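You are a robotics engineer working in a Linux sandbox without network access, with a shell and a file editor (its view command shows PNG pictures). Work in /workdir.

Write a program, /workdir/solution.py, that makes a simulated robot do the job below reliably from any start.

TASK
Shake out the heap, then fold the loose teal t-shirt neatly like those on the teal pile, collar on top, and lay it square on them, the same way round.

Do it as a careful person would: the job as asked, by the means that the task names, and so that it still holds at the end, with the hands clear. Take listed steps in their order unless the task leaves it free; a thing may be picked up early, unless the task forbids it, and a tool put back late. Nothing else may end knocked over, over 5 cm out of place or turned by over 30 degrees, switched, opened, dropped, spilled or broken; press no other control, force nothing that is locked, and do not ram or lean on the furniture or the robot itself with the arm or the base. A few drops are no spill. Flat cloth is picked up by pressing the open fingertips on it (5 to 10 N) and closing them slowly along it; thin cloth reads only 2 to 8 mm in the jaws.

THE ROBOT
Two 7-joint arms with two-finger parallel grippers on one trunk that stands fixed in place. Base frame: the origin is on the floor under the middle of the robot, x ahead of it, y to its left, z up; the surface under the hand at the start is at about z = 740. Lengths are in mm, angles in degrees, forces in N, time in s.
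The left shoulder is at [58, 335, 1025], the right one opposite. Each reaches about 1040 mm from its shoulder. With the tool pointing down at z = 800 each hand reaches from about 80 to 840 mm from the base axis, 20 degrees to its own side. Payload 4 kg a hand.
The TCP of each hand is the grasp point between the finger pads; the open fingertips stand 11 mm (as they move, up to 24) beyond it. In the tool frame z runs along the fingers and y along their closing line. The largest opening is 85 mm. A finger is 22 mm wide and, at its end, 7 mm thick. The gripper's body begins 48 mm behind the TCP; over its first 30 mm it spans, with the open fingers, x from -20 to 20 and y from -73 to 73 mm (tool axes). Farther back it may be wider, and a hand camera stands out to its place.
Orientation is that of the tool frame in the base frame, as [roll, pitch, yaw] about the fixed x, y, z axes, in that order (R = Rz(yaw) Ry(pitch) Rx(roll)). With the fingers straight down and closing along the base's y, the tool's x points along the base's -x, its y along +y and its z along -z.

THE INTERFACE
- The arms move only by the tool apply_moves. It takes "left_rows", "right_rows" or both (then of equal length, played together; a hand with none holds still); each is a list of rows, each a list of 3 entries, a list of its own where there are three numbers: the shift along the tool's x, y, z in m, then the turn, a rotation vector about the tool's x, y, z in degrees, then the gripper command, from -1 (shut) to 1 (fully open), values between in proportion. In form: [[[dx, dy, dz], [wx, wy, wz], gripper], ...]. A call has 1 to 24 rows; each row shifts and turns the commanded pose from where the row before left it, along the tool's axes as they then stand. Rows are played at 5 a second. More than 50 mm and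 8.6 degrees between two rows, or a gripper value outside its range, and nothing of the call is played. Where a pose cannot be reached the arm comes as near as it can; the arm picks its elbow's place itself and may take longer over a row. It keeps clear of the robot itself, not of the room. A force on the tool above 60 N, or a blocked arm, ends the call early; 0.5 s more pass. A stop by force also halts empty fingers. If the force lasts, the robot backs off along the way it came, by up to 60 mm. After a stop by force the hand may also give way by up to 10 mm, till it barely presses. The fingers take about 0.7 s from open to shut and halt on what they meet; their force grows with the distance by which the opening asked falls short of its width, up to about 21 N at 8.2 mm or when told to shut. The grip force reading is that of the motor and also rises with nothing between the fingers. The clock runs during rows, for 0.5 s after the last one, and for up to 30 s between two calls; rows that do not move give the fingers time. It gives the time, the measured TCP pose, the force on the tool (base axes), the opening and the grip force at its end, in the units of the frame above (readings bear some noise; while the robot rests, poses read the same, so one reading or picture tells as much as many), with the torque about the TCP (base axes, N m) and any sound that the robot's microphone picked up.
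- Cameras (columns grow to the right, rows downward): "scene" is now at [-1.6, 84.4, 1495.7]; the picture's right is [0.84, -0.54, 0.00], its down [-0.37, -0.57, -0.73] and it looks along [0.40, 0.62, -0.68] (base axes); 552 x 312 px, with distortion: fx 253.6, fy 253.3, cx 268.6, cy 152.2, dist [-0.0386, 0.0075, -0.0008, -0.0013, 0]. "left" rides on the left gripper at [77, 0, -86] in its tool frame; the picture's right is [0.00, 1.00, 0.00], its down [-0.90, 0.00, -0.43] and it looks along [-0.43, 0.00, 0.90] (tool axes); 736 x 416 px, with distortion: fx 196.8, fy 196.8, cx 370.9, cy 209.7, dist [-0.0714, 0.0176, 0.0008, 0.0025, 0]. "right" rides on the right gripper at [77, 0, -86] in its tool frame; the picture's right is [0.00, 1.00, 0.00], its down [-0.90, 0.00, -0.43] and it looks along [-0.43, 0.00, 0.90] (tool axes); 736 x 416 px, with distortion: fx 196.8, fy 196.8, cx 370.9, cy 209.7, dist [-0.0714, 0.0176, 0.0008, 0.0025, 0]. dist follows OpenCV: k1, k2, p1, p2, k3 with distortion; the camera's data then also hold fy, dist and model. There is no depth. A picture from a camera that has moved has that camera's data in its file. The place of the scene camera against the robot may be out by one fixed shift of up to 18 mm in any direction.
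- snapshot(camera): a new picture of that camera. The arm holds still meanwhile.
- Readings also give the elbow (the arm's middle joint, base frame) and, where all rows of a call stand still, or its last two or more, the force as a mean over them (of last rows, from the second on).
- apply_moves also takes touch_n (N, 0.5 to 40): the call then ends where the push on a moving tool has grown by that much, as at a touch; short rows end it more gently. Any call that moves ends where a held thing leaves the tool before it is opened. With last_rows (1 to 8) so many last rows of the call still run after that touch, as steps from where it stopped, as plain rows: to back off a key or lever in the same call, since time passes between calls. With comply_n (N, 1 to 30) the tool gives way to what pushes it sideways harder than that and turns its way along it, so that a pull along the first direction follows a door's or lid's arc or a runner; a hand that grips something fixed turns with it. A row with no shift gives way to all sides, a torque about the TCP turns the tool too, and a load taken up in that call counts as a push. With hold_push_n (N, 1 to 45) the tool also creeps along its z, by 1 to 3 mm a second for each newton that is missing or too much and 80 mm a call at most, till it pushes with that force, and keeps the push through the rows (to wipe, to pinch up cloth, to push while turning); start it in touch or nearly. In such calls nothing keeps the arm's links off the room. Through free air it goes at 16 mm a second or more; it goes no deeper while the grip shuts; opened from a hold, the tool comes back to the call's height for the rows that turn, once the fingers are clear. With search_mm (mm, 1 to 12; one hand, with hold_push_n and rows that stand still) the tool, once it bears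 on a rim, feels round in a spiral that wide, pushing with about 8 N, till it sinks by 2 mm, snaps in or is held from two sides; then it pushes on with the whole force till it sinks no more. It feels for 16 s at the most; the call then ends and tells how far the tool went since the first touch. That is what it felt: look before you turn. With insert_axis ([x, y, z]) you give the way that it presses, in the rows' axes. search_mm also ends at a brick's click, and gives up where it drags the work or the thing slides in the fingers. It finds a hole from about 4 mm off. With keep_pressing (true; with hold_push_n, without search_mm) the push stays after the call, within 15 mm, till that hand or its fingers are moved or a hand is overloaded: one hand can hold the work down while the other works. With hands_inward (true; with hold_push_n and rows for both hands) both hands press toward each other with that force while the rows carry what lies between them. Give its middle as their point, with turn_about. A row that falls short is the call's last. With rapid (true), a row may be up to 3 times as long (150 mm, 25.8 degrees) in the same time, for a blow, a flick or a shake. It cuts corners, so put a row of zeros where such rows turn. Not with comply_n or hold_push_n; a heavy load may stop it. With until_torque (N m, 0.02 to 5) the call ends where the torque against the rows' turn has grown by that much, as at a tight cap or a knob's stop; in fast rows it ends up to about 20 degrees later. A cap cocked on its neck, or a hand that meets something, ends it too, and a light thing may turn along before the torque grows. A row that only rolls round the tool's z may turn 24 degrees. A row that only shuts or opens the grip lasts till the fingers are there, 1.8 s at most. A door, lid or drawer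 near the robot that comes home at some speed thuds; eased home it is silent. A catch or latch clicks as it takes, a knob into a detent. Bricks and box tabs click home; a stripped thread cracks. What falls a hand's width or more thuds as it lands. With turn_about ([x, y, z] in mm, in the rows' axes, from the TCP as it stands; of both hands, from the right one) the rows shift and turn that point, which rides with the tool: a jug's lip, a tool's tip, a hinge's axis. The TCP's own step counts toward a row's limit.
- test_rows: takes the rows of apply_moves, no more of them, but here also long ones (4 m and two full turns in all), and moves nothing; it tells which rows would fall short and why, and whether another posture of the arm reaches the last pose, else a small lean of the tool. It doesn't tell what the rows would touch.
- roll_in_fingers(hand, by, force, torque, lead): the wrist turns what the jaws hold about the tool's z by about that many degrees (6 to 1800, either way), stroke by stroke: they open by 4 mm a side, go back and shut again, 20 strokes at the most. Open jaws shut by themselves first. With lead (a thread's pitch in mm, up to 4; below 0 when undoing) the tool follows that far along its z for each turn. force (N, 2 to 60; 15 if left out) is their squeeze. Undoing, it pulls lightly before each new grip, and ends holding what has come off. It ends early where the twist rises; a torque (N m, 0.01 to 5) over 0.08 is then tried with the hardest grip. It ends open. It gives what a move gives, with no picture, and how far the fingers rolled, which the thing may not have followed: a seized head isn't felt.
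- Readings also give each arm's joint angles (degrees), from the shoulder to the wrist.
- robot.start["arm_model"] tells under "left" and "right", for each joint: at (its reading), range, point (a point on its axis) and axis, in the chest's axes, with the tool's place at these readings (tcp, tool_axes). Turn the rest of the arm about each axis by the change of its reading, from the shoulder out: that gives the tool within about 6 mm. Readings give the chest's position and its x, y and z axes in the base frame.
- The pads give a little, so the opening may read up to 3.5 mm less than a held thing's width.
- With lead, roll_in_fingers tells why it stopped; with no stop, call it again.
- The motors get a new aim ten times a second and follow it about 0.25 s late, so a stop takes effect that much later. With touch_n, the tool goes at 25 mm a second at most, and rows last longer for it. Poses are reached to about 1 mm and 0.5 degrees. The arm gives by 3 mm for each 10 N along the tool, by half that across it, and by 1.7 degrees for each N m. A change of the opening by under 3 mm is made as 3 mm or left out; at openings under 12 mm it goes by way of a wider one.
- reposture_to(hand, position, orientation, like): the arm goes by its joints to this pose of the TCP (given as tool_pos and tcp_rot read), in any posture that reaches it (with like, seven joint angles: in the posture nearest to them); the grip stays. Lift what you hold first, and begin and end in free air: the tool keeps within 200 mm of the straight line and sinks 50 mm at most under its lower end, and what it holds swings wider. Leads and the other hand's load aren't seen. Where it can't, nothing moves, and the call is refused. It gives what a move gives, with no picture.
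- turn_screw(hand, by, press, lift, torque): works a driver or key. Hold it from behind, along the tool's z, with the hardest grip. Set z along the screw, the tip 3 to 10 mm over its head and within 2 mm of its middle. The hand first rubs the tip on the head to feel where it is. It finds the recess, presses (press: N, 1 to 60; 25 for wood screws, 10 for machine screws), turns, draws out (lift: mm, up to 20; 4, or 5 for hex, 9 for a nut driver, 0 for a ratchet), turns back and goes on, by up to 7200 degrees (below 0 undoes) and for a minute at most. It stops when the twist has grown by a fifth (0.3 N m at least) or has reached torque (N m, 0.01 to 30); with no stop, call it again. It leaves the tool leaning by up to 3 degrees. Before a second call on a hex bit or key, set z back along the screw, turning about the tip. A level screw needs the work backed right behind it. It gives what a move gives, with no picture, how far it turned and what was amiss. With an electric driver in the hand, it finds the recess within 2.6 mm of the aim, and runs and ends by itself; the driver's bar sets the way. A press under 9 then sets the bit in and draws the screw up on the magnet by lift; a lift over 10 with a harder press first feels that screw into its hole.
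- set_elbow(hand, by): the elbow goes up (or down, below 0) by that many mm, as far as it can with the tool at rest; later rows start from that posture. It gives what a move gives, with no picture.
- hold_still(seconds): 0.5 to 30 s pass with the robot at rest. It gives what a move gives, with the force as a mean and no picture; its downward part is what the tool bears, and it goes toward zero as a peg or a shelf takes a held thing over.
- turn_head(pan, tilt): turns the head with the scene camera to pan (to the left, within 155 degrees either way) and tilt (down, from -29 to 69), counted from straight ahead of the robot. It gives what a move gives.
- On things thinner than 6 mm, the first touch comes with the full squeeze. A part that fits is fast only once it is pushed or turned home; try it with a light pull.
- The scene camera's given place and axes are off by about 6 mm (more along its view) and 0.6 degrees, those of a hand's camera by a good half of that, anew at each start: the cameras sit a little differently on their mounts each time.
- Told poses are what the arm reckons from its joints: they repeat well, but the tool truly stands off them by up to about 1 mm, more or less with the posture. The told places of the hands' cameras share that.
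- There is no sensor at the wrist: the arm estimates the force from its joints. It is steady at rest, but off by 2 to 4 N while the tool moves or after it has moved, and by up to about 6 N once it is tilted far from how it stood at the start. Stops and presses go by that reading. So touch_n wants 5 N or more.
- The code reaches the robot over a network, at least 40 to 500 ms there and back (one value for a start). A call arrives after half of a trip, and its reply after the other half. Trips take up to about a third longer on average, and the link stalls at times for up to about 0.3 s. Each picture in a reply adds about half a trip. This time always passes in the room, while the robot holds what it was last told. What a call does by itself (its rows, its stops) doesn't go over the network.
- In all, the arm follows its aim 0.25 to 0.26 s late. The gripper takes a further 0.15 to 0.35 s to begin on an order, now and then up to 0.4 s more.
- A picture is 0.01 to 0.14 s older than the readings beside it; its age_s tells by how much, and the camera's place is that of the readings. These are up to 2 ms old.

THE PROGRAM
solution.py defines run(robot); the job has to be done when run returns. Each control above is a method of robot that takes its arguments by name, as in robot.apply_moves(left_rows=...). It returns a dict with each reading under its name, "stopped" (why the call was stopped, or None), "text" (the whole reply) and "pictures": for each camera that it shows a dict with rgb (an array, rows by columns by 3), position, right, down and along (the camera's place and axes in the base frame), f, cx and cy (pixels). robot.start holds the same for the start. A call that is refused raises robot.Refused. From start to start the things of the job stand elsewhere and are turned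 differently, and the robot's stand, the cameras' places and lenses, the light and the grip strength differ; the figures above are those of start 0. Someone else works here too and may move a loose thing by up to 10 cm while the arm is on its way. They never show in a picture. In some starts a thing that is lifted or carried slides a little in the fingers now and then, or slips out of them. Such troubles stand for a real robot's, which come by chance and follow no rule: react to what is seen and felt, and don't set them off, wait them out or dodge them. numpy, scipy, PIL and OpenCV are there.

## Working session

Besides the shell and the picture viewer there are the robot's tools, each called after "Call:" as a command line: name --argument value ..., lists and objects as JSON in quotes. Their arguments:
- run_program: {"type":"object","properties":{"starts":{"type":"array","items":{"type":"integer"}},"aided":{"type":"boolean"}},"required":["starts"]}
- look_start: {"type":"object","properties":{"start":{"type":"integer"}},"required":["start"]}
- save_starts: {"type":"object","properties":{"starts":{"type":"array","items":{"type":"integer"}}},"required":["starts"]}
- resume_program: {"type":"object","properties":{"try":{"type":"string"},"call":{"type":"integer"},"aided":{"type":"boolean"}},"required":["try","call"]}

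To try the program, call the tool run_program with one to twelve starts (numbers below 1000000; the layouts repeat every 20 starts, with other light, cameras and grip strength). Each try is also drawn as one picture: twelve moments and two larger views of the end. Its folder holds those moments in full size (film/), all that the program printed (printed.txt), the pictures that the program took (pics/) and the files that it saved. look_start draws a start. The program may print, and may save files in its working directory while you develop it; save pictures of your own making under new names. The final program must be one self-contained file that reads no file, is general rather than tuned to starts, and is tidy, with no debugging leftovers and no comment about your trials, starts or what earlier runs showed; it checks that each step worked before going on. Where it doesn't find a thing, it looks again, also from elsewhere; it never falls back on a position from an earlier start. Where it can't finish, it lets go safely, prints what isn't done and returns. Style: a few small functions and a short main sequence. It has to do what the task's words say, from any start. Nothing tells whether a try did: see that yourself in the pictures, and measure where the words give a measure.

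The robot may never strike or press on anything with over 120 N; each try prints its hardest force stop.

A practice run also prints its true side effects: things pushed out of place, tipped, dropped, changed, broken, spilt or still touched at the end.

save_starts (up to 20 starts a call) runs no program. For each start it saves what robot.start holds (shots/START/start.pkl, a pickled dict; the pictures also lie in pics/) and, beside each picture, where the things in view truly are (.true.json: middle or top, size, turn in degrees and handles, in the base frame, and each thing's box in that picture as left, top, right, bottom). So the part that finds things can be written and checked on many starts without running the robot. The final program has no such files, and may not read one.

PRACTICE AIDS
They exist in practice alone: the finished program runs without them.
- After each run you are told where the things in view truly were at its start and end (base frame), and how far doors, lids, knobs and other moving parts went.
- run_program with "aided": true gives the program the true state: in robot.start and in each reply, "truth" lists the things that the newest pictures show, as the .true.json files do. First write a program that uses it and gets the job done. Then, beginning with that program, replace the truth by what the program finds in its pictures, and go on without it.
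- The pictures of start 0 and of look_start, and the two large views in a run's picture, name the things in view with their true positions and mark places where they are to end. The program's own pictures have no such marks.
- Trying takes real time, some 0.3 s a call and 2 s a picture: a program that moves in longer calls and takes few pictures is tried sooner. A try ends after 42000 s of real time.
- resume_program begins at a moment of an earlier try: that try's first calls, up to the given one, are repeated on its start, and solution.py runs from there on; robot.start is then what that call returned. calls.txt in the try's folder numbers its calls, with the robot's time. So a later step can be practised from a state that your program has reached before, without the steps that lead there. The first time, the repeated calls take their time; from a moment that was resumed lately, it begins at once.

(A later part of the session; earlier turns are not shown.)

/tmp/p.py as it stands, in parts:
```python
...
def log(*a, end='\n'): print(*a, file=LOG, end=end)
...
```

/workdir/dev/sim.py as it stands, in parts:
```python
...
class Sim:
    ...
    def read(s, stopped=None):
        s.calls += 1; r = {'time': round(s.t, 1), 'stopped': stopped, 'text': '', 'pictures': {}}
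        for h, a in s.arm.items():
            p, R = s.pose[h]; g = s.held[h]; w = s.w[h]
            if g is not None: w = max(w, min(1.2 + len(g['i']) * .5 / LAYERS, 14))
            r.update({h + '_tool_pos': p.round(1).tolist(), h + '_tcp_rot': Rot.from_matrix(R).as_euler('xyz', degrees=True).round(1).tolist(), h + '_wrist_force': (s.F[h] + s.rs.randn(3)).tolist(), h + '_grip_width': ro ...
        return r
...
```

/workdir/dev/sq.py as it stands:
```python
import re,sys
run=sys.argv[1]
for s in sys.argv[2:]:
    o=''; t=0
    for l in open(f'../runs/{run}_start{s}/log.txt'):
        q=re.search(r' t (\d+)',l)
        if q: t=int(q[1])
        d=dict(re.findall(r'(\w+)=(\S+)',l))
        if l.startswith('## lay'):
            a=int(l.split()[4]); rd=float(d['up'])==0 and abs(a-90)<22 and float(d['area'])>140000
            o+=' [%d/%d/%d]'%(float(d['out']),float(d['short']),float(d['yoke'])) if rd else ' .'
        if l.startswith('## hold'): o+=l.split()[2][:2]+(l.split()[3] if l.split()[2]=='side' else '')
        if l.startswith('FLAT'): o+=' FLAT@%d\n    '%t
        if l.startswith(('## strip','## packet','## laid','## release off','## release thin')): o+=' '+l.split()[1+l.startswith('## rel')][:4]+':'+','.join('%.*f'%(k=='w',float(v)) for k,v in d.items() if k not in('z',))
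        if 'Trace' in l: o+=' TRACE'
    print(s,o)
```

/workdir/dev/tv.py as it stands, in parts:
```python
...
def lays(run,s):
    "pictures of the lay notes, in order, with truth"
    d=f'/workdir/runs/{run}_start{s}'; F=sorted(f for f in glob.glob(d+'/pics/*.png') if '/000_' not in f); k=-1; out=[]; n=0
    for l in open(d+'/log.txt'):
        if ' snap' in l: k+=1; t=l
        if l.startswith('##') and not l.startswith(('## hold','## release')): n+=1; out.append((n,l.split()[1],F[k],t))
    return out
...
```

Call:
run_program --starts '[48,49,50,51,52,53,54,55,56,57,58,59]' --aided true

```text
start 48: the program ran to its end; ended at 395 s after 160 calls; force stops 0; side effects: none; picture: runs/015_start48/film.png
truly, at the start (base frame, mm): teal t-shirt middle [545.0, 454.0, 772.0], its own corners (two of the hem, then the upper outer ends) [[515.0, 511.0, 742.0], [550.0, 444.0, 741.0], [525.0, 336.0, 741.0], [461.0, 455.0, 741.0]], the middle of its top edge [486.0, 351.0, 744.0], 18% lying open
truly, at the end (base frame, mm): teal t-shirt middle [510.0, 838.0, 795.0], its own corners (two of the hem, then the upper outer ends) [[628.0, 825.0, 792.0], [574.0, 769.0, 795.0], [508.0, 825.0, 789.0], [531.0, 856.0, 806.0]], the middle of its top edge [614.0, 768.0, 801.0], 27% lying open; folded teal t-shirt middle [500.0, 835.0, 771.0], turned -112.0 degrees; folded teal t-shirt middle [510.0, 829.0, 750.0], turned -113.0 degrees
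The shirt lies folded on the pile.

start 49: the program ran to its end; ended at 379 s after 170 calls; force stops 0; side effects: none; picture: runs/015_start49/film.png
truly, at the start (base frame, mm): teal t-shirt middle [532.0, 421.0, 772.0], its own corners (two of the hem, then the upper outer ends) [[517.0, 358.0, 742.0], [535.0, 432.0, 741.0], [626.0, 496.0, 741.0], [595.0, 365.0, 741.0]], the middle of its top edge [645.0, 459.0, 744.0], 18% lying open
truly, at the end (base frame, mm): teal t-shirt middle [505.0, 855.0, 804.0], its own corners (two of the hem, then the upper outer ends) [[471.0, 922.0, 793.0], [621.0, 794.0, 792.0], [484.0, 862.0, 799.0], [485.0, 945.0, 782.0]], the middle of its top edge [623.0, 826.0, 777.0], 22% lying open; folded teal t-shirt middle [502.0, 878.0, 771.0], turned -104.0 degrees; folded teal t-shirt middle [512.0, 865.0, 750.0], turned -103.0 degrees
The shirt lies folded on the pile.

start 50: the program ran to its end; ended at 472 s after 181 calls; force stops 0; side effects: none; picture: runs/015_start50/film.png
truly, at the start (base frame, mm): teal t-shirt middle [535.0, 419.0, 772.0], its own corners (two of the hem, then the upper outer ends) [[534.0, 354.0, 742.0], [536.0, 430.0, 741.0], [611.0, 512.0, 741.0], [608.0, 377.0, 741.0]], the middle of its top edge [637.0, 480.0, 744.0], 18% lying open; folded teal t-shirt middle [444.0, 856.0, 771.0], turned -99.0 degrees; folded teal t-shirt middle [454.0, 852.0, 750.0], turned -102.0 degrees
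truly, at the end (base frame, mm): teal t-shirt middle [459.0, 854.0, 796.0], its own corners (two of the hem, then the upper outer ends) [[551.0, 885.0, 802.0], [511.0, 763.0, 788.0], [515.0, 848.0, 788.0], [468.0, 843.0, 805.0]], the middle of its top edge [572.0, 821.0, 813.0], 26% lying open; folded teal t-shirt middle [446.0, 860.0, 771.0], turned -98.0 degrees; folded teal t-shirt middle [455.0, 850.0, 750.0], turned -98.0 degrees
The shirt lies folded on the pile.

start 51: the program ran to its end; ended at 403 s after 156 calls; force stops 0; side effects: none; picture: runs/015_start51/film.png
truly, at the start (base frame, mm): teal t-shirt middle [546.0, 454.0, 772.0], its own corners (two of the hem, then the upper outer ends) [[520.0, 513.0, 742.0], [550.0, 444.0, 741.0], [518.0, 338.0, 741.0], [463.0, 461.0, 741.0]], the middle of its top edge [480.0, 356.0, 744.0], 18% lying open; folded teal t-shirt middle [460.0, 769.0, 771.0], turned -96.0 degrees; folded teal t-shirt middle [469.0, 767.0, 750.0], turned -98.0 degrees
truly, at the end (base frame, mm): teal t-shirt middle [476.0, 771.0, 794.0], its own corners (two of the hem, then the upper outer ends) [[584.0, 793.0, 785.0], [587.0, 739.0, 778.0], [491.0, 815.0, 792.0], [483.0, 801.0, 801.0]], the middle of its top edge [594.0, 760.0, 789.0], 26% lying open; folded teal t-shirt middle [453.0, 777.0, 771.0], turned -94.0 degrees; folded teal t-shirt middle [462.0, 769.0, 750.0], turned -94.0 degrees
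The shirt lies folded on the pile.

start 52: the program ran to its end; ended at 327 s after 156 calls; force stops 0; side effects: none; picture: runs/015_start52/film.png
truly, at the start (base frame, mm): teal t-shirt middle [535.0, 451.0, 772.0], its own corners (two of the hem, then the upper outer ends) [[479.0, 482.0, 742.0], [544.0, 445.0, 741.0], [582.0, 341.0, 741.0], [464.0, 406.0, 741.0]], the middle of its top edge [542.0, 333.0, 744.0], 18% lying open; folded teal t-shirt middle [421.0, 824.0, 771.0], turned -91.0 degrees; folded teal t-shirt middle [430.0, 826.0, 750.0], turned -94.0 degrees
truly, at the end (base frame, mm): teal t-shirt middle [403.0, 840.0, 797.0], its own corners (two of the hem, then the upper outer ends) [[481.0, 896.0, 796.0], [511.0, 802.0, 796.0], [430.0, 843.0, 796.0], [408.0, 876.0, 792.0]], the middle of its top edge [515.0, 828.0, 795.0], 25% lying open; folded teal t-shirt middle [419.0, 832.0, 771.0], turned -88.0 degrees; folded teal t-shirt middle [429.0, 829.0, 750.0], turned -90.0 degrees
The shirt lies folded on the pile.

start 53: the program ran to its end; ended at 369 s after 153 calls; force stops 0; side effects: none; picture: runs/015_start53/film.png
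truly, at the start (base frame, mm): teal t-shirt middle [563.0, 440.0, 772.0], its own corners (two of the hem, then the upper outer ends) [[609.0, 486.0, 742.0], [555.0, 433.0, 741.0], [444.0, 426.0, 741.0], [540.0, 521.0, 741.0]], the middle of its top edge [448.0, 467.0, 744.0], 18% lying open; folded teal t-shirt middle [477.0, 779.0, 771.0], turned -101.0 degrees; folded teal t-shirt middle [487.0, 775.0, 750.0], turned -103.0 degrees
truly, at the end (base frame, mm): teal t-shirt middle [548.0, 150.0, 745.0], its own corners (two of the hem, then the upper outer ends) [[350.0, 331.0, 753.0], [660.0, 386.0, 742.0], [824.0, 76.0, 746.0], [313.0, 22.0, 758.0]], the middle of its top edge [575.0, -53.0, 742.0], 88% lying open; folded teal t-shirt middle [477.0, 779.0, 771.0], turned -101.0 degrees; folded teal t-shirt middle [487.0, 775.0, 750.0], turned -103.0 degrees
Not done: the shirt would not lie flat

start 54: the program ran to its end; ended at 309 s after 141 calls; force stops 0; side effects: none; picture: runs/015_start54/film.png
truly, at the start (base frame, mm): teal t-shirt middle [544.0, 416.0, 772.0], its own corners (two of the hem, then the upper outer ends) [[572.0, 358.0, 742.0], [540.0, 426.0, 741.0], [569.0, 533.0, 741.0], [628.0, 412.0, 741.0]], the middle of its top edge [607.0, 516.0, 744.0], 18% lying open; folded teal t-shirt middle [508.0, 717.0, 771.0], turned -58.0 degrees; folded teal t-shirt middle [513.0, 726.0, 750.0], turned -60.0 degrees
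truly, at the end (base frame, mm): teal t-shirt middle [514.0, 726.0, 794.0], its own corners (two of the hem, then the upper outer ends) [[608.0, 808.0, 783.0], [628.0, 762.0, 784.0], [540.0, 766.0, 796.0], [499.0, 718.0, 789.0]], the middle of its top edge [597.0, 780.0, 808.0], 26% lying open; folded teal t-shirt middle [500.0, 715.0, 771.0], turned -54.0 degrees; folded teal t-shirt middle [508.0, 717.0, 750.0], turned -56.0 degrees
The shirt lies folded on the pile.

start 55: the program ran to its end; ended at 281 s after 134 calls; force stops 0; side effects: none; picture: runs/015_start55/film.png
truly, at the start (base frame, mm): teal t-shirt middle [527.0, 441.0, 772.0], its own corners (two of the hem, then the upper outer ends) [[463.0, 432.0, 742.0], [538.0, 443.0, 741.0], [632.0, 384.0, 741.0], [499.0, 362.0, 741.0]], the middle of its top edge [605.0, 353.0, 744.0], 18% lying open; folded teal t-shirt middle [463.0, 717.0, 771.0], turned -90.0 degrees; folded teal t-shirt middle [472.0, 721.0, 750.0], turned -92.0 degrees
truly, at the end (base frame, mm): teal t-shirt middle [459.0, 723.0, 794.0], its own corners (two of the hem, then the upper outer ends) [[565.0, 765.0, 795.0], [571.0, 700.0, 792.0], [483.0, 754.0, 787.0], [438.0, 691.0, 798.0]], the middle of its top edge [580.0, 735.0, 786.0], 27% lying open; folded teal t-shirt middle [453.0, 723.0, 771.0], turned -87.0 degrees; folded teal t-shirt middle [466.0, 721.0, 750.0], turned -88.0 degrees
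The shirt lies folded on the pile.

start 56: the program ran to its end; ended at 436 s after 186 calls; force stops 0; side effects: none; picture: runs/015_start56/film.png
truly, at the start (base frame, mm): teal t-shirt middle [526.0, 439.0, 772.0], its own corners (two of the hem, then the upper outer ends) [[465.0, 420.0, 742.0], [537.0, 442.0, 741.0], [639.0, 397.0, 741.0], [510.0, 356.0, 741.0]], the middle of its top edge [617.0, 362.0, 744.0], 18% lying open; folded teal t-shirt middle [514.0, 746.0, 771.0], turned -87.0 degrees; folded teal t-shirt middle [524.0, 752.0, 750.0], turned -90.0 degrees
truly, at the end (base frame, mm): teal t-shirt middle [532.0, 754.0, 798.0], its own corners (two of the hem, then the upper outer ends) [[629.0, 755.0, 816.0], [637.0, 722.0, 800.0], [557.0, 754.0, 788.0], [538.0, 764.0, 800.0]], the middle of its top edge [646.0, 743.0, 807.0], 26% lying open; folded teal t-shirt middle [510.0, 752.0, 771.0], turned -86.0 degrees; folded teal t-shirt middle [523.0, 752.0, 750.0], turned -88.0 degrees
Not done: the shirt does not lie neatly on the pile

start 57: the program ran to its end; ended at 495 s after 217 calls; force stops 0; side effects: none; picture: runs/015_start57/film.png
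truly, at the start (base frame, mm): teal t-shirt middle [563.0, 429.0, 772.0], its own corners (two of the hem, then the upper outer ends) [[627.0, 438.0, 742.0], [552.0, 427.0, 741.0], [458.0, 487.0, 741.0], [591.0, 507.0, 741.0]], the middle of its top edge [485.0, 518.0, 744.0], 18% lying open; folded teal t-shirt middle [453.0, 721.0, 771.0], turned -93.0 degrees; folded teal t-shirt middle [462.0, 722.0, 750.0], turned -95.0 degrees
truly, at the end (base frame, mm): teal t-shirt middle [463.0, 737.0, 794.0], its own corners (two of the hem, then the upper outer ends) [[545.0, 778.0, 792.0], [568.0, 716.0, 788.0], [487.0, 760.0, 789.0], [478.0, 734.0, 790.0]], the middle of its top edge [579.0, 731.0, 790.0], 28% lying open; folded teal t-shirt middle [447.0, 729.0, 771.0], turned -89.0 degrees; folded teal t-shirt middle [457.0, 727.0, 750.0], turned -90.0 degrees
The shirt lies folded on the pile.

start 58: the program ran to its end; ended at 455 s after 200 calls; force stops 0; side effects: none; picture: runs/015_start58/film.png
truly, at the start (base frame, mm): teal t-shirt middle [526.0, 439.0, 772.0], its own corners (two of the hem, then the upper outer ends) [[464.0, 422.0, 742.0], [537.0, 442.0, 741.0], [638.0, 394.0, 741.0], [508.0, 358.0, 741.0]], the middle of its top edge [614.0, 360.0, 744.0], 18% lying open; folded teal t-shirt middle [513.0, 870.0, 771.0], turned -63.0 degrees; folded teal t-shirt middle [519.0, 879.0, 750.0], turned -66.0 degrees
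truly, at the end (base frame, mm): teal t-shirt middle [500.0, 877.0, 794.0], its own corners (two of the hem, then the upper outer ends) [[554.0, 936.0, 799.0], [626.0, 898.0, 793.0], [503.0, 917.0, 798.0], [536.0, 865.0, 797.0]], the middle of its top edge [590.0, 932.0, 808.0], 27% lying open; folded teal t-shirt middle [502.0, 872.0, 771.0], turned -60.0 degrees; folded teal t-shirt middle [514.0, 876.0, 750.0], turned -61.0 degrees
The shirt lies folded on the pile.

start 59: the program ran to its end; ended at 430 s after 175 calls; force stops 0; side effects: none; picture: runs/015_start59/film.png
truly, at the start (base frame, mm): teal t-shirt middle [542.0, 441.0, 770.0], its own corners (two of the hem, then the upper outer ends) [[532.0, 521.0, 742.0], [512.0, 440.0, 745.0], [459.0, 420.0, 741.0], [603.0, 526.0, 741.0]], the middle of its top edge [557.0, 341.0, 749.0], 17% lying open; folded teal t-shirt middle [444.0, 737.0, 771.0], turned -93.0 degrees; folded teal t-shirt middle [453.0, 738.0, 750.0], turned -95.0 degrees
truly, at the end (base frame, mm): teal t-shirt middle [437.0, 750.0, 797.0], its own corners (two of the hem, then the upper outer ends) [[555.0, 798.0, 788.0], [553.0, 704.0, 797.0], [444.0, 772.0, 796.0], [430.0, 787.0, 801.0]], the middle of its top edge [546.0, 738.0, 806.0], 27% lying open; folded teal t-shirt middle [440.0, 746.0, 771.0], turned -89.0 degrees; folded teal t-shirt middle [447.0, 743.0, 750.0], turned -91.0 degrees
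The shirt lies folded on the pile.
```

```bash
cd /workdir/dev; python sq.py 015 $(seq 48 59); cat fin.py; K=1 python fin.py 015 strip,packet,laid 48 49 50 51 52 54
```

```text
48  .he .ti .en .co .si-1 .si1 [54/78/78]si1 [39/55/55]si1 [9/2/2] FLAT@234
     stri:12,205,201,-5 pack:32,265,227 pack:26,259,228 off:-18,-9 off:-2 laid:16,1,3
49  .he .ti .en .si-1 .si-1 .si1 [37/74/74]si1 [7/34/2]si1 [4/27/4] FLAT@208
     stri:8,200,178,-1 pack:16,248,219 pack:14,246,216 thin:3.6 off:-12,-4 off:-3 laid:17,18,-15
50  .he .ti .en .co .si-1 .si1 [38/86/86]si1 [36/75/5]si1 [12/34/9]si1 [10/37/18] FLAT@271
     stri:7,207,162,12 pack:14,253,212 pack:12,252,209 thin:3.6 off:-13,4 off:-4 laid:17,21,1
51  .he .ti .en .si-1 .si1 [8/54/2]si1 [14/42/8]si1 [15/38/4]si1 [6/12/2] FLAT@240
     stri:10,201,184,-3 pack:18,255,207 pack:14,253,206 off:-3,9 laid:18,22,-3
52  .he .ti .en .si-1 .si1 [42/68/68]si1 [8/45/2]si1 [8/25/4] FLAT@174
     stri:6,200,185,5 pack:6,242,203 pack:7,241,202 thin:3.6 off:7,-4 laid:6,-17,9
53  .he .ti .en .co .si-1 .si1 .he .co .co .ti .en thin:0.0 .ti .en .co thin:0.4 .co
54  .he .ti .co .si1 [9/51/51]si1 [10/38/4]si1 [6/33/4] FLAT@162
     stri:14,203,180,3 thin:2.0 pack:20,248,220 pack:21,248,220 off:2,8 laid:11,17,7
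55  .he .ti .en .co [14/63/2]si1 [8/31/4]si1 [8/6/4] FLAT@159
     stri:4,206,190,-0 pack:24,261,215 pack:24,262,215 off:-4,20 laid:11,3,7
56  .he .ti .en .ti .en .co .to .si1 [5/36/4]si1 [12/44/4]si1 [5/23/6] FLAT@277
     stri:16,214,167,3 pack:17,249,220 pack:17,247,219 thin:3.9 off:-8,3 laid:23,22,-1
57  .he .ti .en .co .si-1 .si1 [17/76/-2]si1 [8/49/2]si1 [11/51/2]si1 [13/55/2]he .si-1 .si-1 .si1 [12/31/2] FLAT@340
     stri:12,227,180,19 pack:20,259,228 pack:24,259,229 thin:2.9 off:3,8 laid:11,16,11
58  .he .ti .ti .en .ti .en .co .si-1 .si-1 .si1 [11/32/10]si1 [8/24/5] FLAT@283
     stri:6,198,171,8 pack:10,249,212 pack:12,248,211 thin:3.6 off:8,-17 laid:2,-2,16
59  .he .ti .en .ti .en .co .si-1 .si1 [8/44/16]si1 [27/45/26]si1 [22/38/20] FLAT@282
     stri:18,224,165,16 pack:19,235,229 pack:19,236,230 off:3,3 laid:16,0,8
# fin.py RUN starts.. : rectified strip / packet / back views
import sys,re,tv,cv2,numpy as np
m=tv.m; run=sys.argv[1]; kinds=sys.argv[2].split(','); R=[]
for s in sys.argv[3:]:
    L=tv.lays(run,s); N=[l for l in open(f'/workdir/runs/{run}_start{s}/log.txt') if l.startswith('##') and not l.startswith(('## hold','## release'))]
    for kind in kinds:
        k=[i for i,e in enumerate(L) if e[1]==kind]
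        if not k: continue
        e=L[k[-1]]; pose=np.array(list(map(float,N[k[-1]].split()[2:5]))); z={'strip':6,'lay':3,'packet':16,'work':38,'home':38}.get(kind,56); K=float(__import__('os').environ.get('K',1))
        box={'strip':(-25,495,-140,140),'lay':(-40,500,-290,290)}.get(kind,(-160,160,-150,150)); im=tv.crop(tv.load(e[2]),pose,z,K,box); im=np.clip(im*(122/np.median(im[im.min(2)>20])),0,255).astype(np.uint8)
        O={'strip':m.STRIP,'lay':m.SHIRT}.get(kind,m.PACKET); px=lambda q:np.int32(np.c_[-box[2]-q[:,1],box[1]-q[:,0]]/K)
        for a,b in zip(O,np.roll(O,1,0)):
            for p in px(np.linspace(a,b,2+int(np.linalg.norm(a-b)/5))): im[p[1],p[0]]=255,60,60
        q=re.search(r"truth (\[.*?\]) neck (\S+ \S+)",e[3])
        if q:
            c=np.array([list(map(float,x.split()))[:2] for x in eval(q[1])+[q[2]]])
            for i,p in enumerate(px(m.local(c,pose))): cv2.circle(im,tuple(map(int,p)),2,[(255,160,0),(255,0,255),(255,255,255)][i//2],-1)
        cv2.putText(im,'%s %s'%(s,kind),(3,14),0,.5,(255,255,0)); R.append(im)
rows=[[]]
for im in R:
    if sum(i.shape[1] for i in rows[-1])+im.shape[1]>1910: rows.append([])
    rows[-1].append(im)
rows=[np.hstack([np.pad(i,((0,max(j.shape[0] for j in r)-i.shape[0]),(0,0),(0,0))) for i in r]) for r in rows]; w=max(r.shape[1] for r in rows)
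cv2.imwrite('/tmp/a.jpg',np.vstack([np.pad(r,((0,0),(0,w-r.shape[1]),(0,0))) for r in rows])[...,::-1],[1,92])
```

View /tmp/a.jpg

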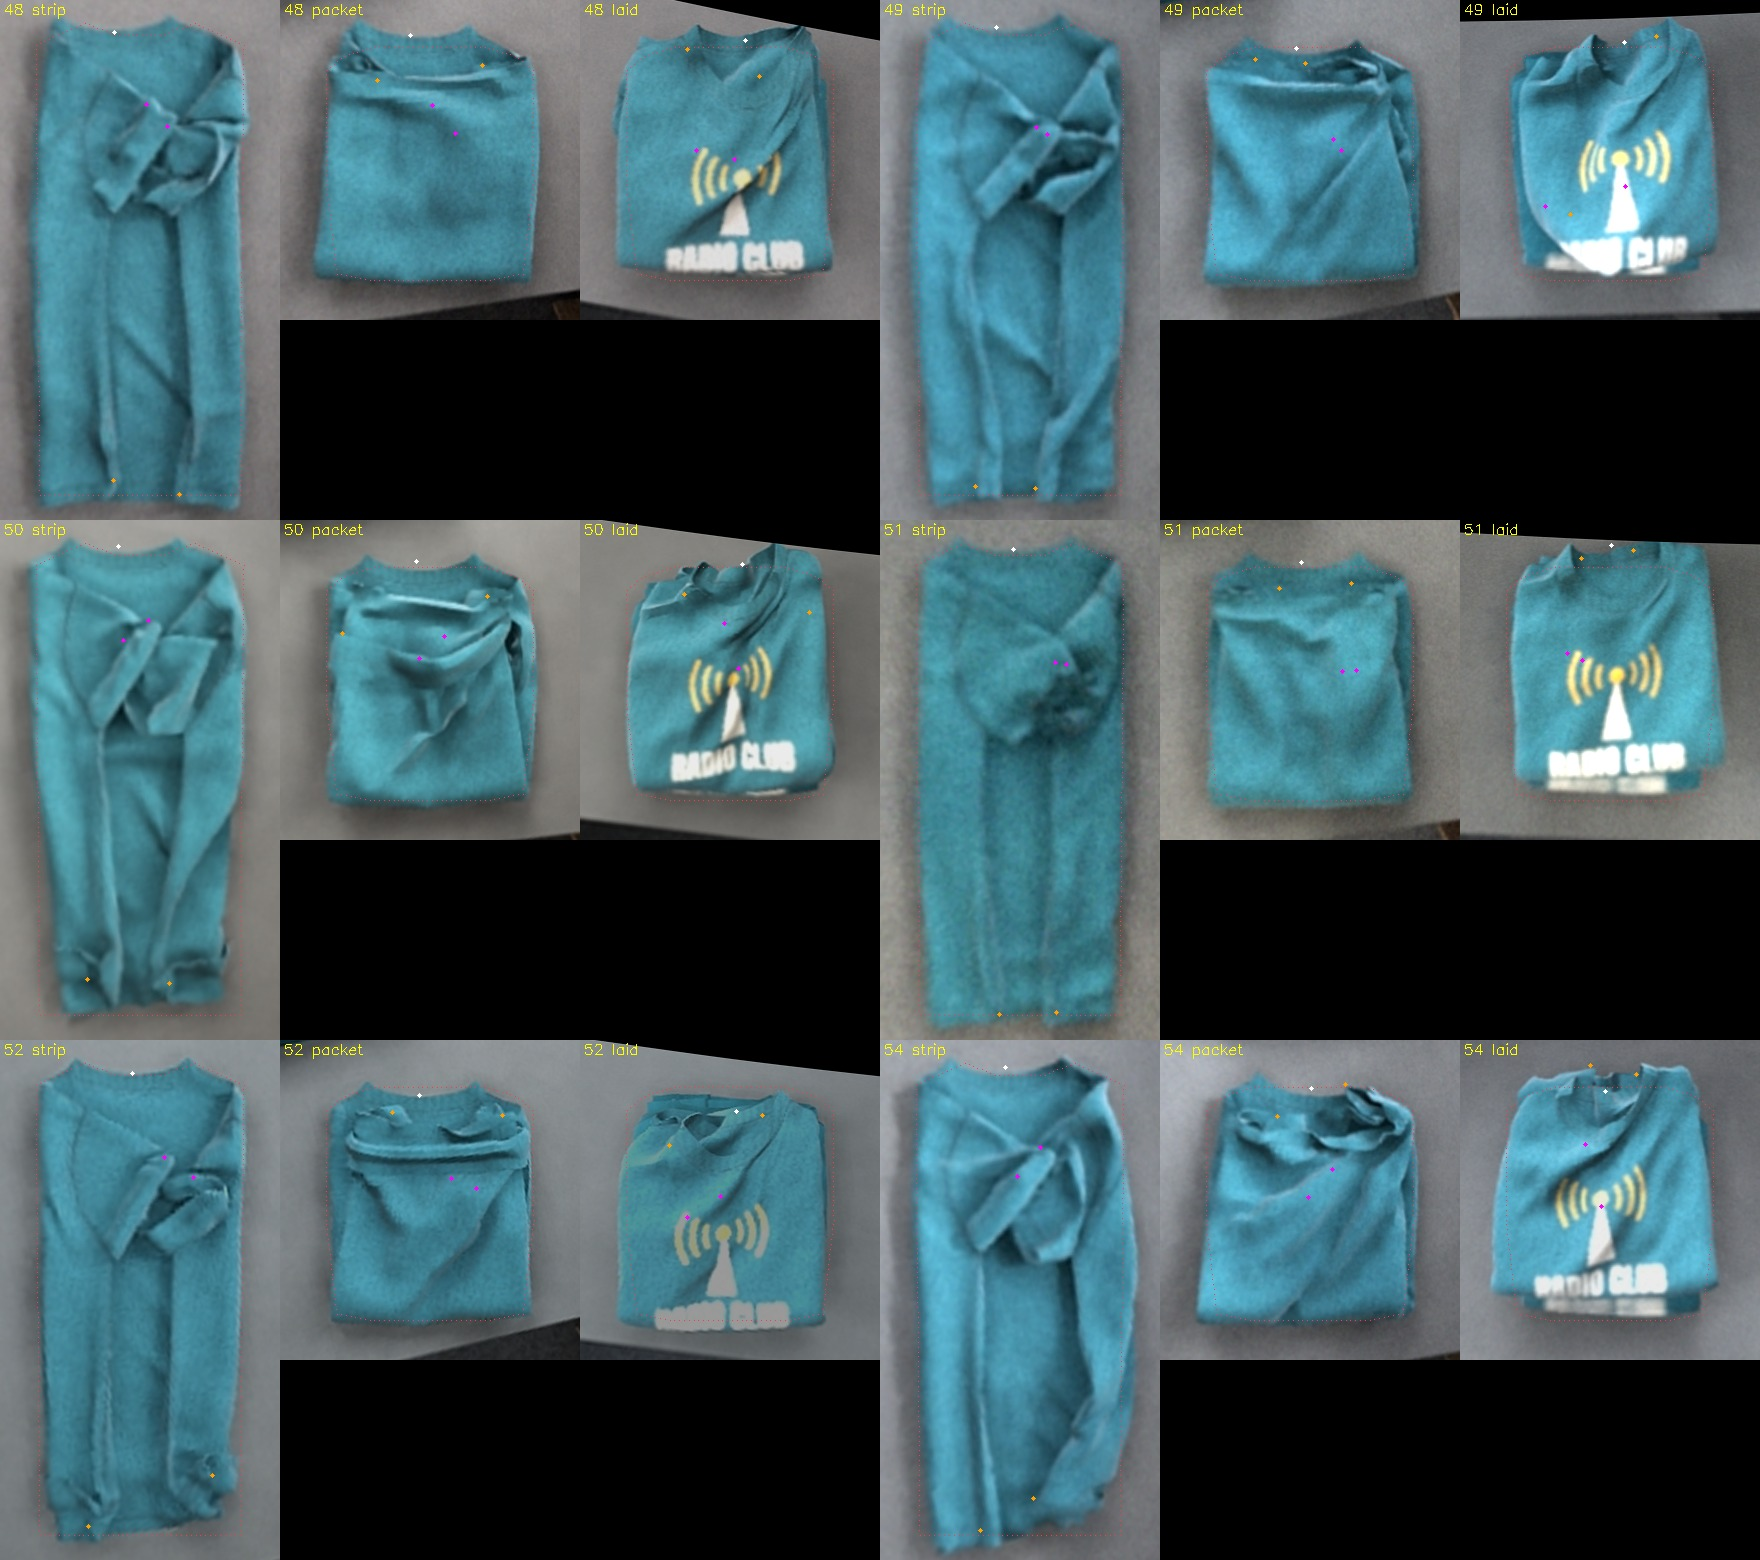

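```bash
cd /workdir/dev; K=1 python fin.py 015 strip,packet,laid 55 56 57 58 59; python - <<'E'
import re
for s in range(48,60):
    L=open(f'../runs/015_start{s}/log.txt').read().split('\n')
    idx=[i for i,l in enumerate(L) if l.startswith('## packet')]
    if len(idx)<2: continue
    o=''
    for l in L[idx[1]+1:]:
        if l.startswith('## laid'): break
        if l.startswith('## release thin'): o+=' THIN'
        m=re.findall(r'\| (\w) (\S+ \S+ \S+) F (\S+ \S+ \S+) w (\S+)',l)
        if len(m)==2 and float(m[0][3])<12: o+=' %s/%s'%(m[0][3],m[1][3])
    print(s,o)
E
grep -h NOTE ../runs/015_start*/log.txt | cut -c1-110 | sed 's/[0-9.]\+/N/g' | sort | uniq -c | sort -rn | head
```

```text
48  5.4/6.5 5.4/6.1 5.1/6.1 5.1/4.8 5.1/4.8 5.1/4.8 5.1/4.8
49  3.6/8.0 THIN 3.6/8.0 4.0/8.8 4.0/8.8 4.0/8.8 4.0/8.0 4.0/8.4 4.0/8.0 4.0/8.4
50  3.6/7.2 THIN 3.6/7.2 4.8/7.2 4.8/7.2 4.8/7.2 4.4/6.8 4.4/6.8 4.4/6.8 4.4/6.8
51  4.3/7.2 4.3/7.2 4.3/7.2 4.0/7.2 4.0/7.2
52  4.8/3.6 THIN 4.8/3.6 4.0/4.0 4.0/4.0 4.0/4.0 4.0/4.0 4.0/4.0
54  5.9/7.6 5.9/7.6 5.9/7.6 5.3/7.3 5.3/7.3
55  5.5/6.2 5.5/6.2 5.5/6.2 3.5/5.9 3.5/6.2
56  3.9/6.7 THIN 3.9/6.7 3.6/6.7 3.6/6.7 3.6/6.7 3.6/6.7 3.6/6.7
57  2.9/2.9 THIN 2.9/2.9 4.7/4.3 4.7/4.0 4.7/4.0 4.7/3.6 4.7/3.6
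58  3.6/6.3 THIN 3.6/6.3 5.3/6.9 5.3/6.9 5.3/6.9 5.0/6.9 5.0/6.9
59  4.8/6.9 4.8/6.4 4.8/6.4 4.4/6.0 4.4/6.4
     46    NOTE right hand out of reach, approached as far as the arm can: row N
      5    NOTE left hand out of reach, approached as far as the arm can: row N
```

View /tmp/a.jpg

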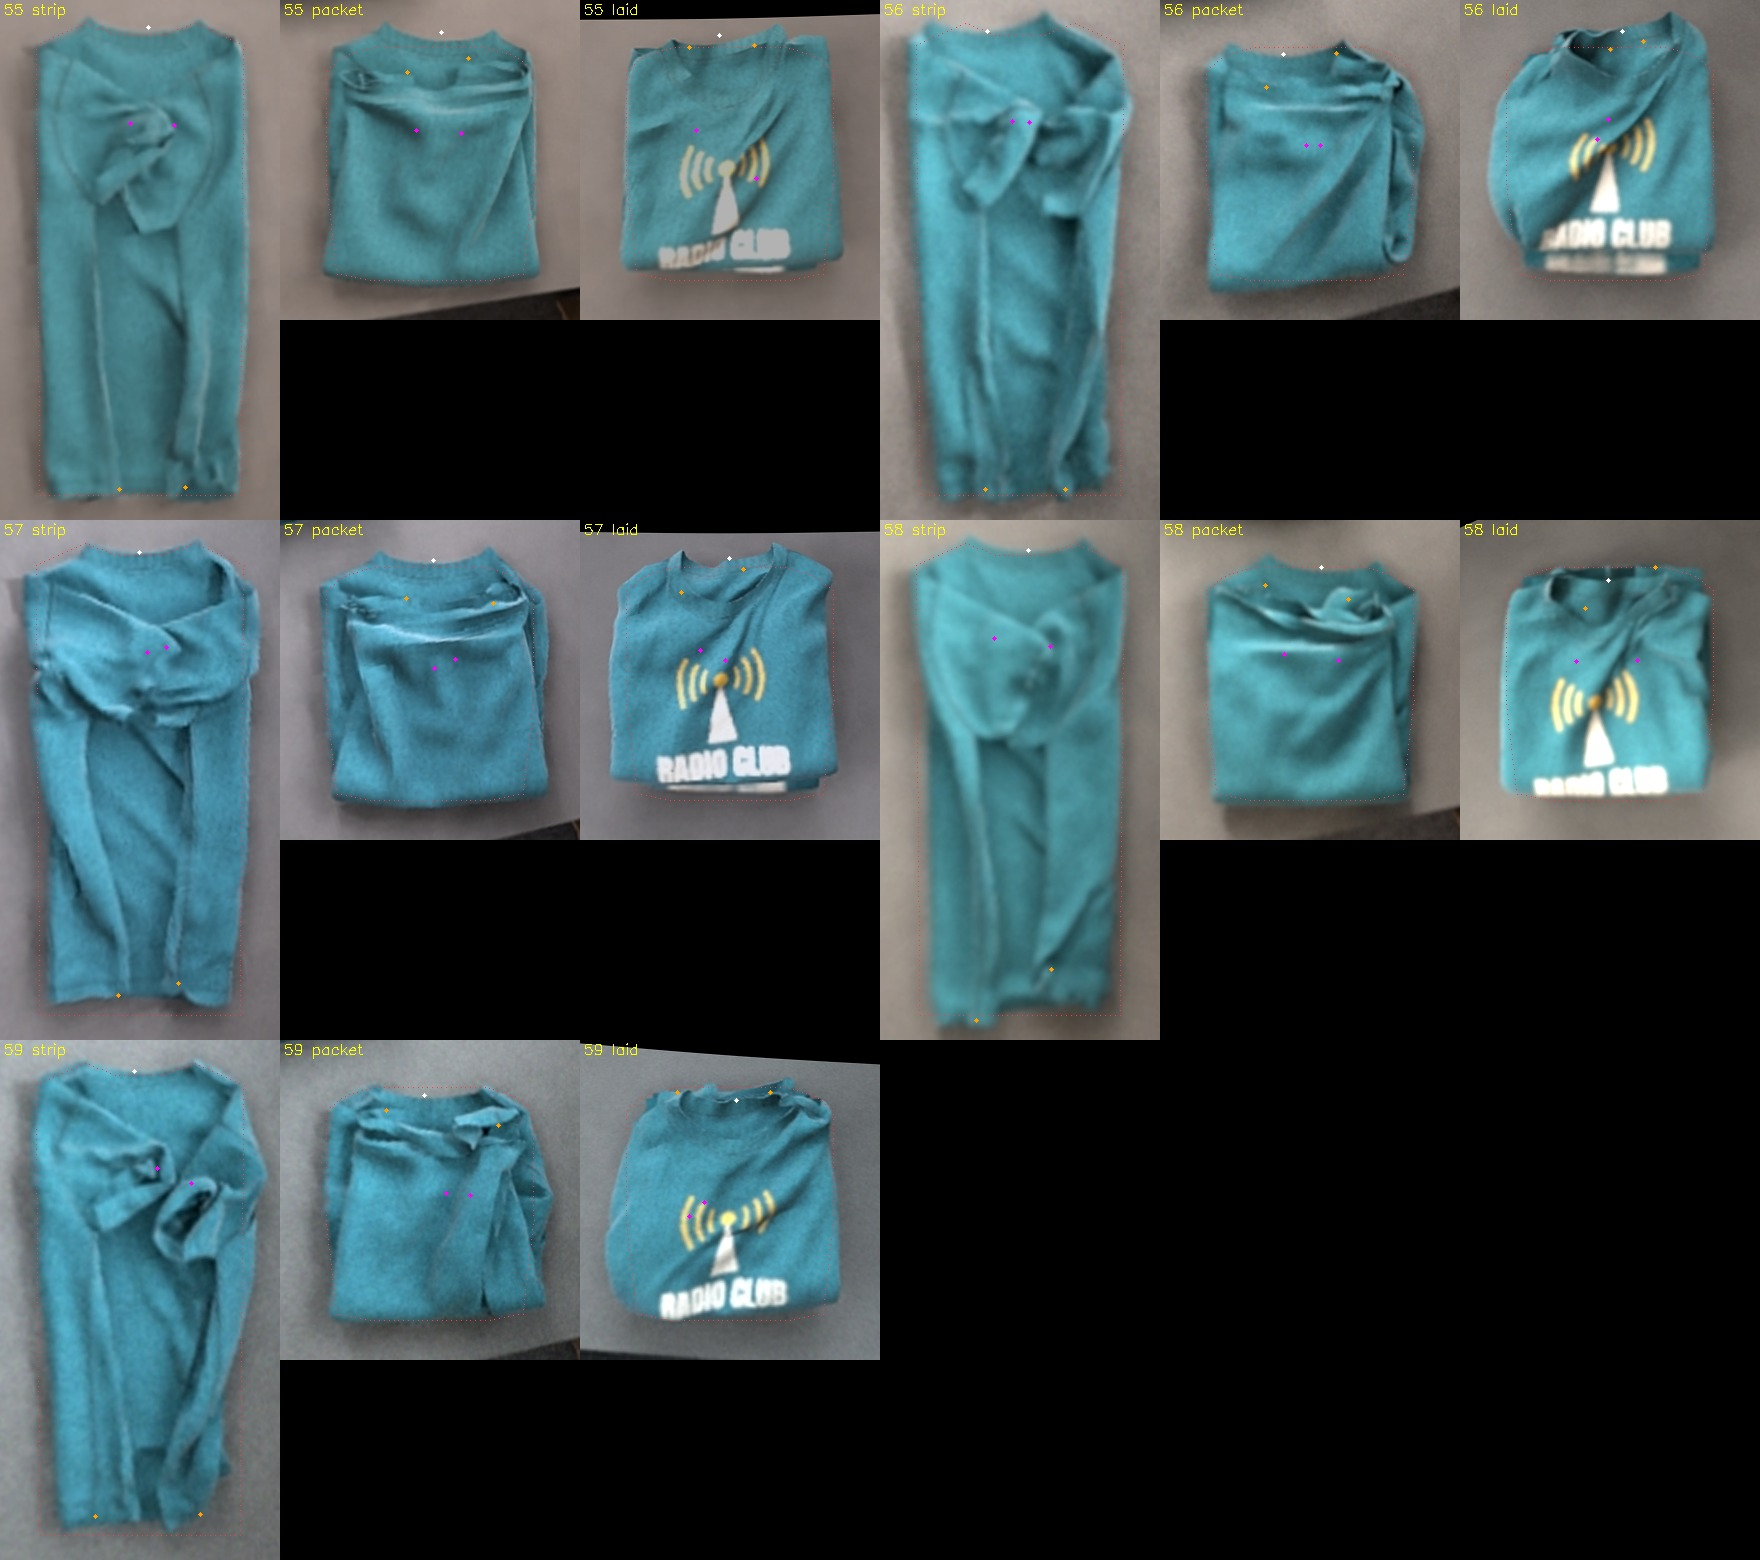

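```bash
cd /workdir/dev; for r in 014 015; do for d in ../runs/${r}_start*; do grep -B3 "^## laid" $d/log.txt | grep -o "top [0-9.]*" | tail -1 | tr '\n' ' ' | sed "s/^/${d##*start}:/"; done; echo; done; K=1 python fin.py 014 packet,laid 36 37 38 43 45 47; cat raw.py; ls ../runs/015_start48/pics | tail -32 | grep png | tr '\n' ' '
```

```text
36:top 820.0 37:top 829.0 38:top 816.0 42:top 823.0 43:top 825.0 45:top 824.0 47:top 820.0 
48:top 821.0 49:top 868.0 50:top 825.0 51:top 817.0 52:top 824.0 54:top 822.0 55:top 822.0 56:top 843.0 57:top 816.0 58:top 821.0 59:top 822.0 
# raw.py RUN s:call.. : pictures by call number, cropped round the middle
import sys,glob,cv2,numpy as np
R=[]
for a in sys.argv[2:]:
    s,c=a.split(':'); f=glob.glob(f'../runs/{sys.argv[1]}_start{s}/pics/{int(c):03d}_*.png')[0]; im=cv2.imread(f)
    im=cv2.resize(im[110:240,130:300],(476,364)) if 'scene' in f else im[20:384,130:606]
    im=im.copy(); cv2.putText(im,a,(3,14),0,.5,(0,255,255)); R.append(im)
R+=[R[0]*0]*(-len(R)%4); cv2.imwrite('/tmp/a.jpg',np.vstack([np.hstack(R[i:i+4]) for i in range(0,len(R),4)]))
134_left.png 142_right.png 147_left.png 149_left.png 158_left.png 159_scene.png 161_left.png 172_left.png 173_right.png 175_left.png 176_right.png 177_scene.png 181_scene.png 184_scene.png 187_left.png 196_left.png 
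```

View /tmp/a.jpg

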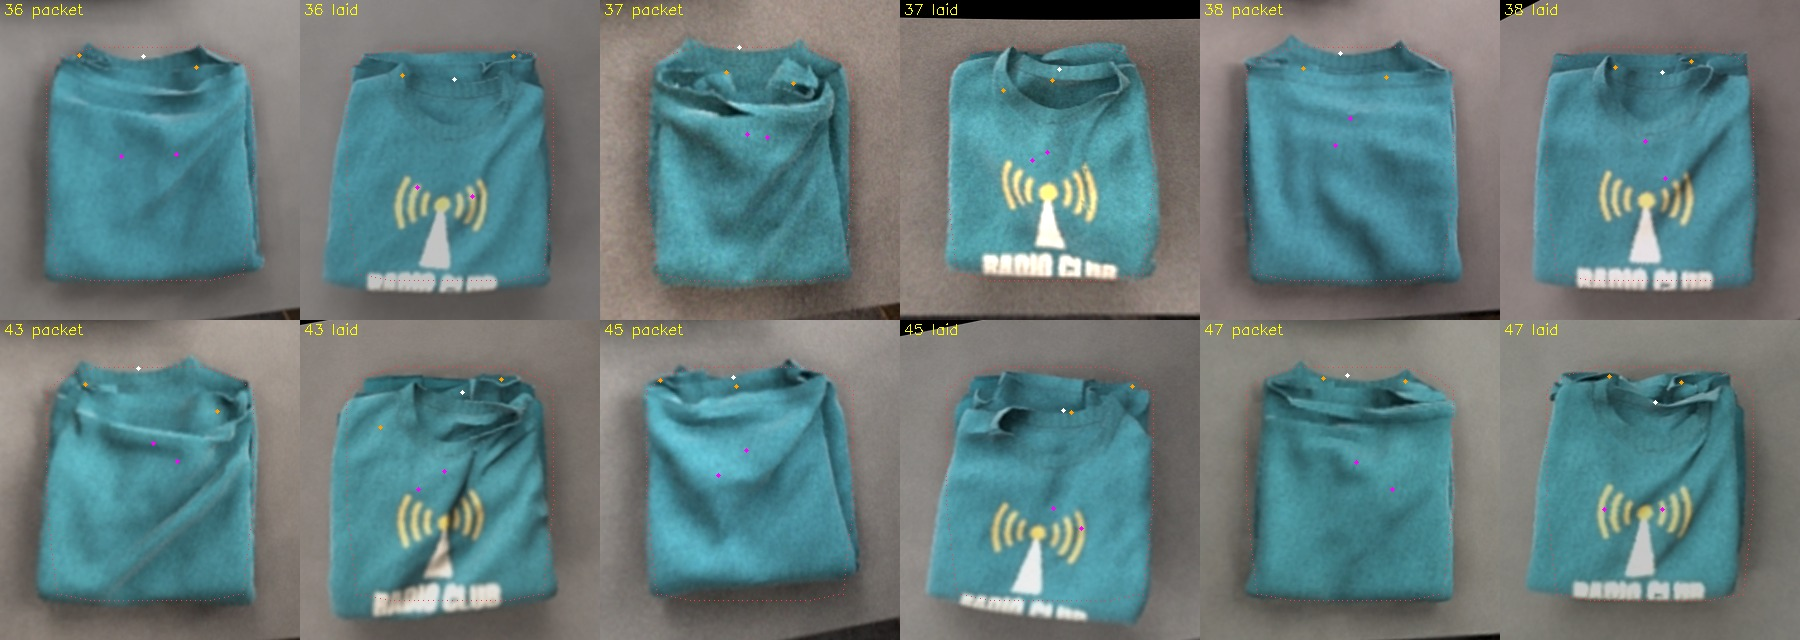

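```bash
cd /workdir/dev; cat > pk.py <<'E'
# pk.py RUN idx,idx.. starts : pictures taken after the last packet view (idx counted from there)
import sys,glob,re,cv2,numpy as np,tv
run=sys.argv[1]; R=[]
for s in sys.argv[3:]:
    last=[e for e in tv.lays(run,s) if e[1]=='packet'][-1][2]
    F=sorted(glob.glob(f'/workdir/runs/{run}_start{s}/pics/*.png')); k=[i for i,f in enumerate(F) if f.split('/')[-1][:3]==last.split('/')[-1][:3]][0]
    for j in map(int,sys.argv[2].split(',')):
        if k+j>=len(F): continue
        f=F[k+j]; im=cv2.imread(f)
        im=cv2.resize(im[110:240,150:320],(380,290)) if 'scene' in f else cv2.resize(im[20:384,130:606],(380,290))
        im=np.clip(im*(115/np.median(im)),0,255).astype(np.uint8); cv2.putText(im,s+' '+f.split('/')[-1][:-4],(3,14),0,.5,(0,255,255)); R.append(im)
R+=[R[0]*0]*(-len(R)%5); cv2.imwrite('/tmp/a.jpg',np.vstack([np.hstack(R[i:i+5]) for i in range(0,len(R),5)]))
E
python pk.py 015 1,2,3,4,6 48 51 55 49 57
```

```text
(no output)
```

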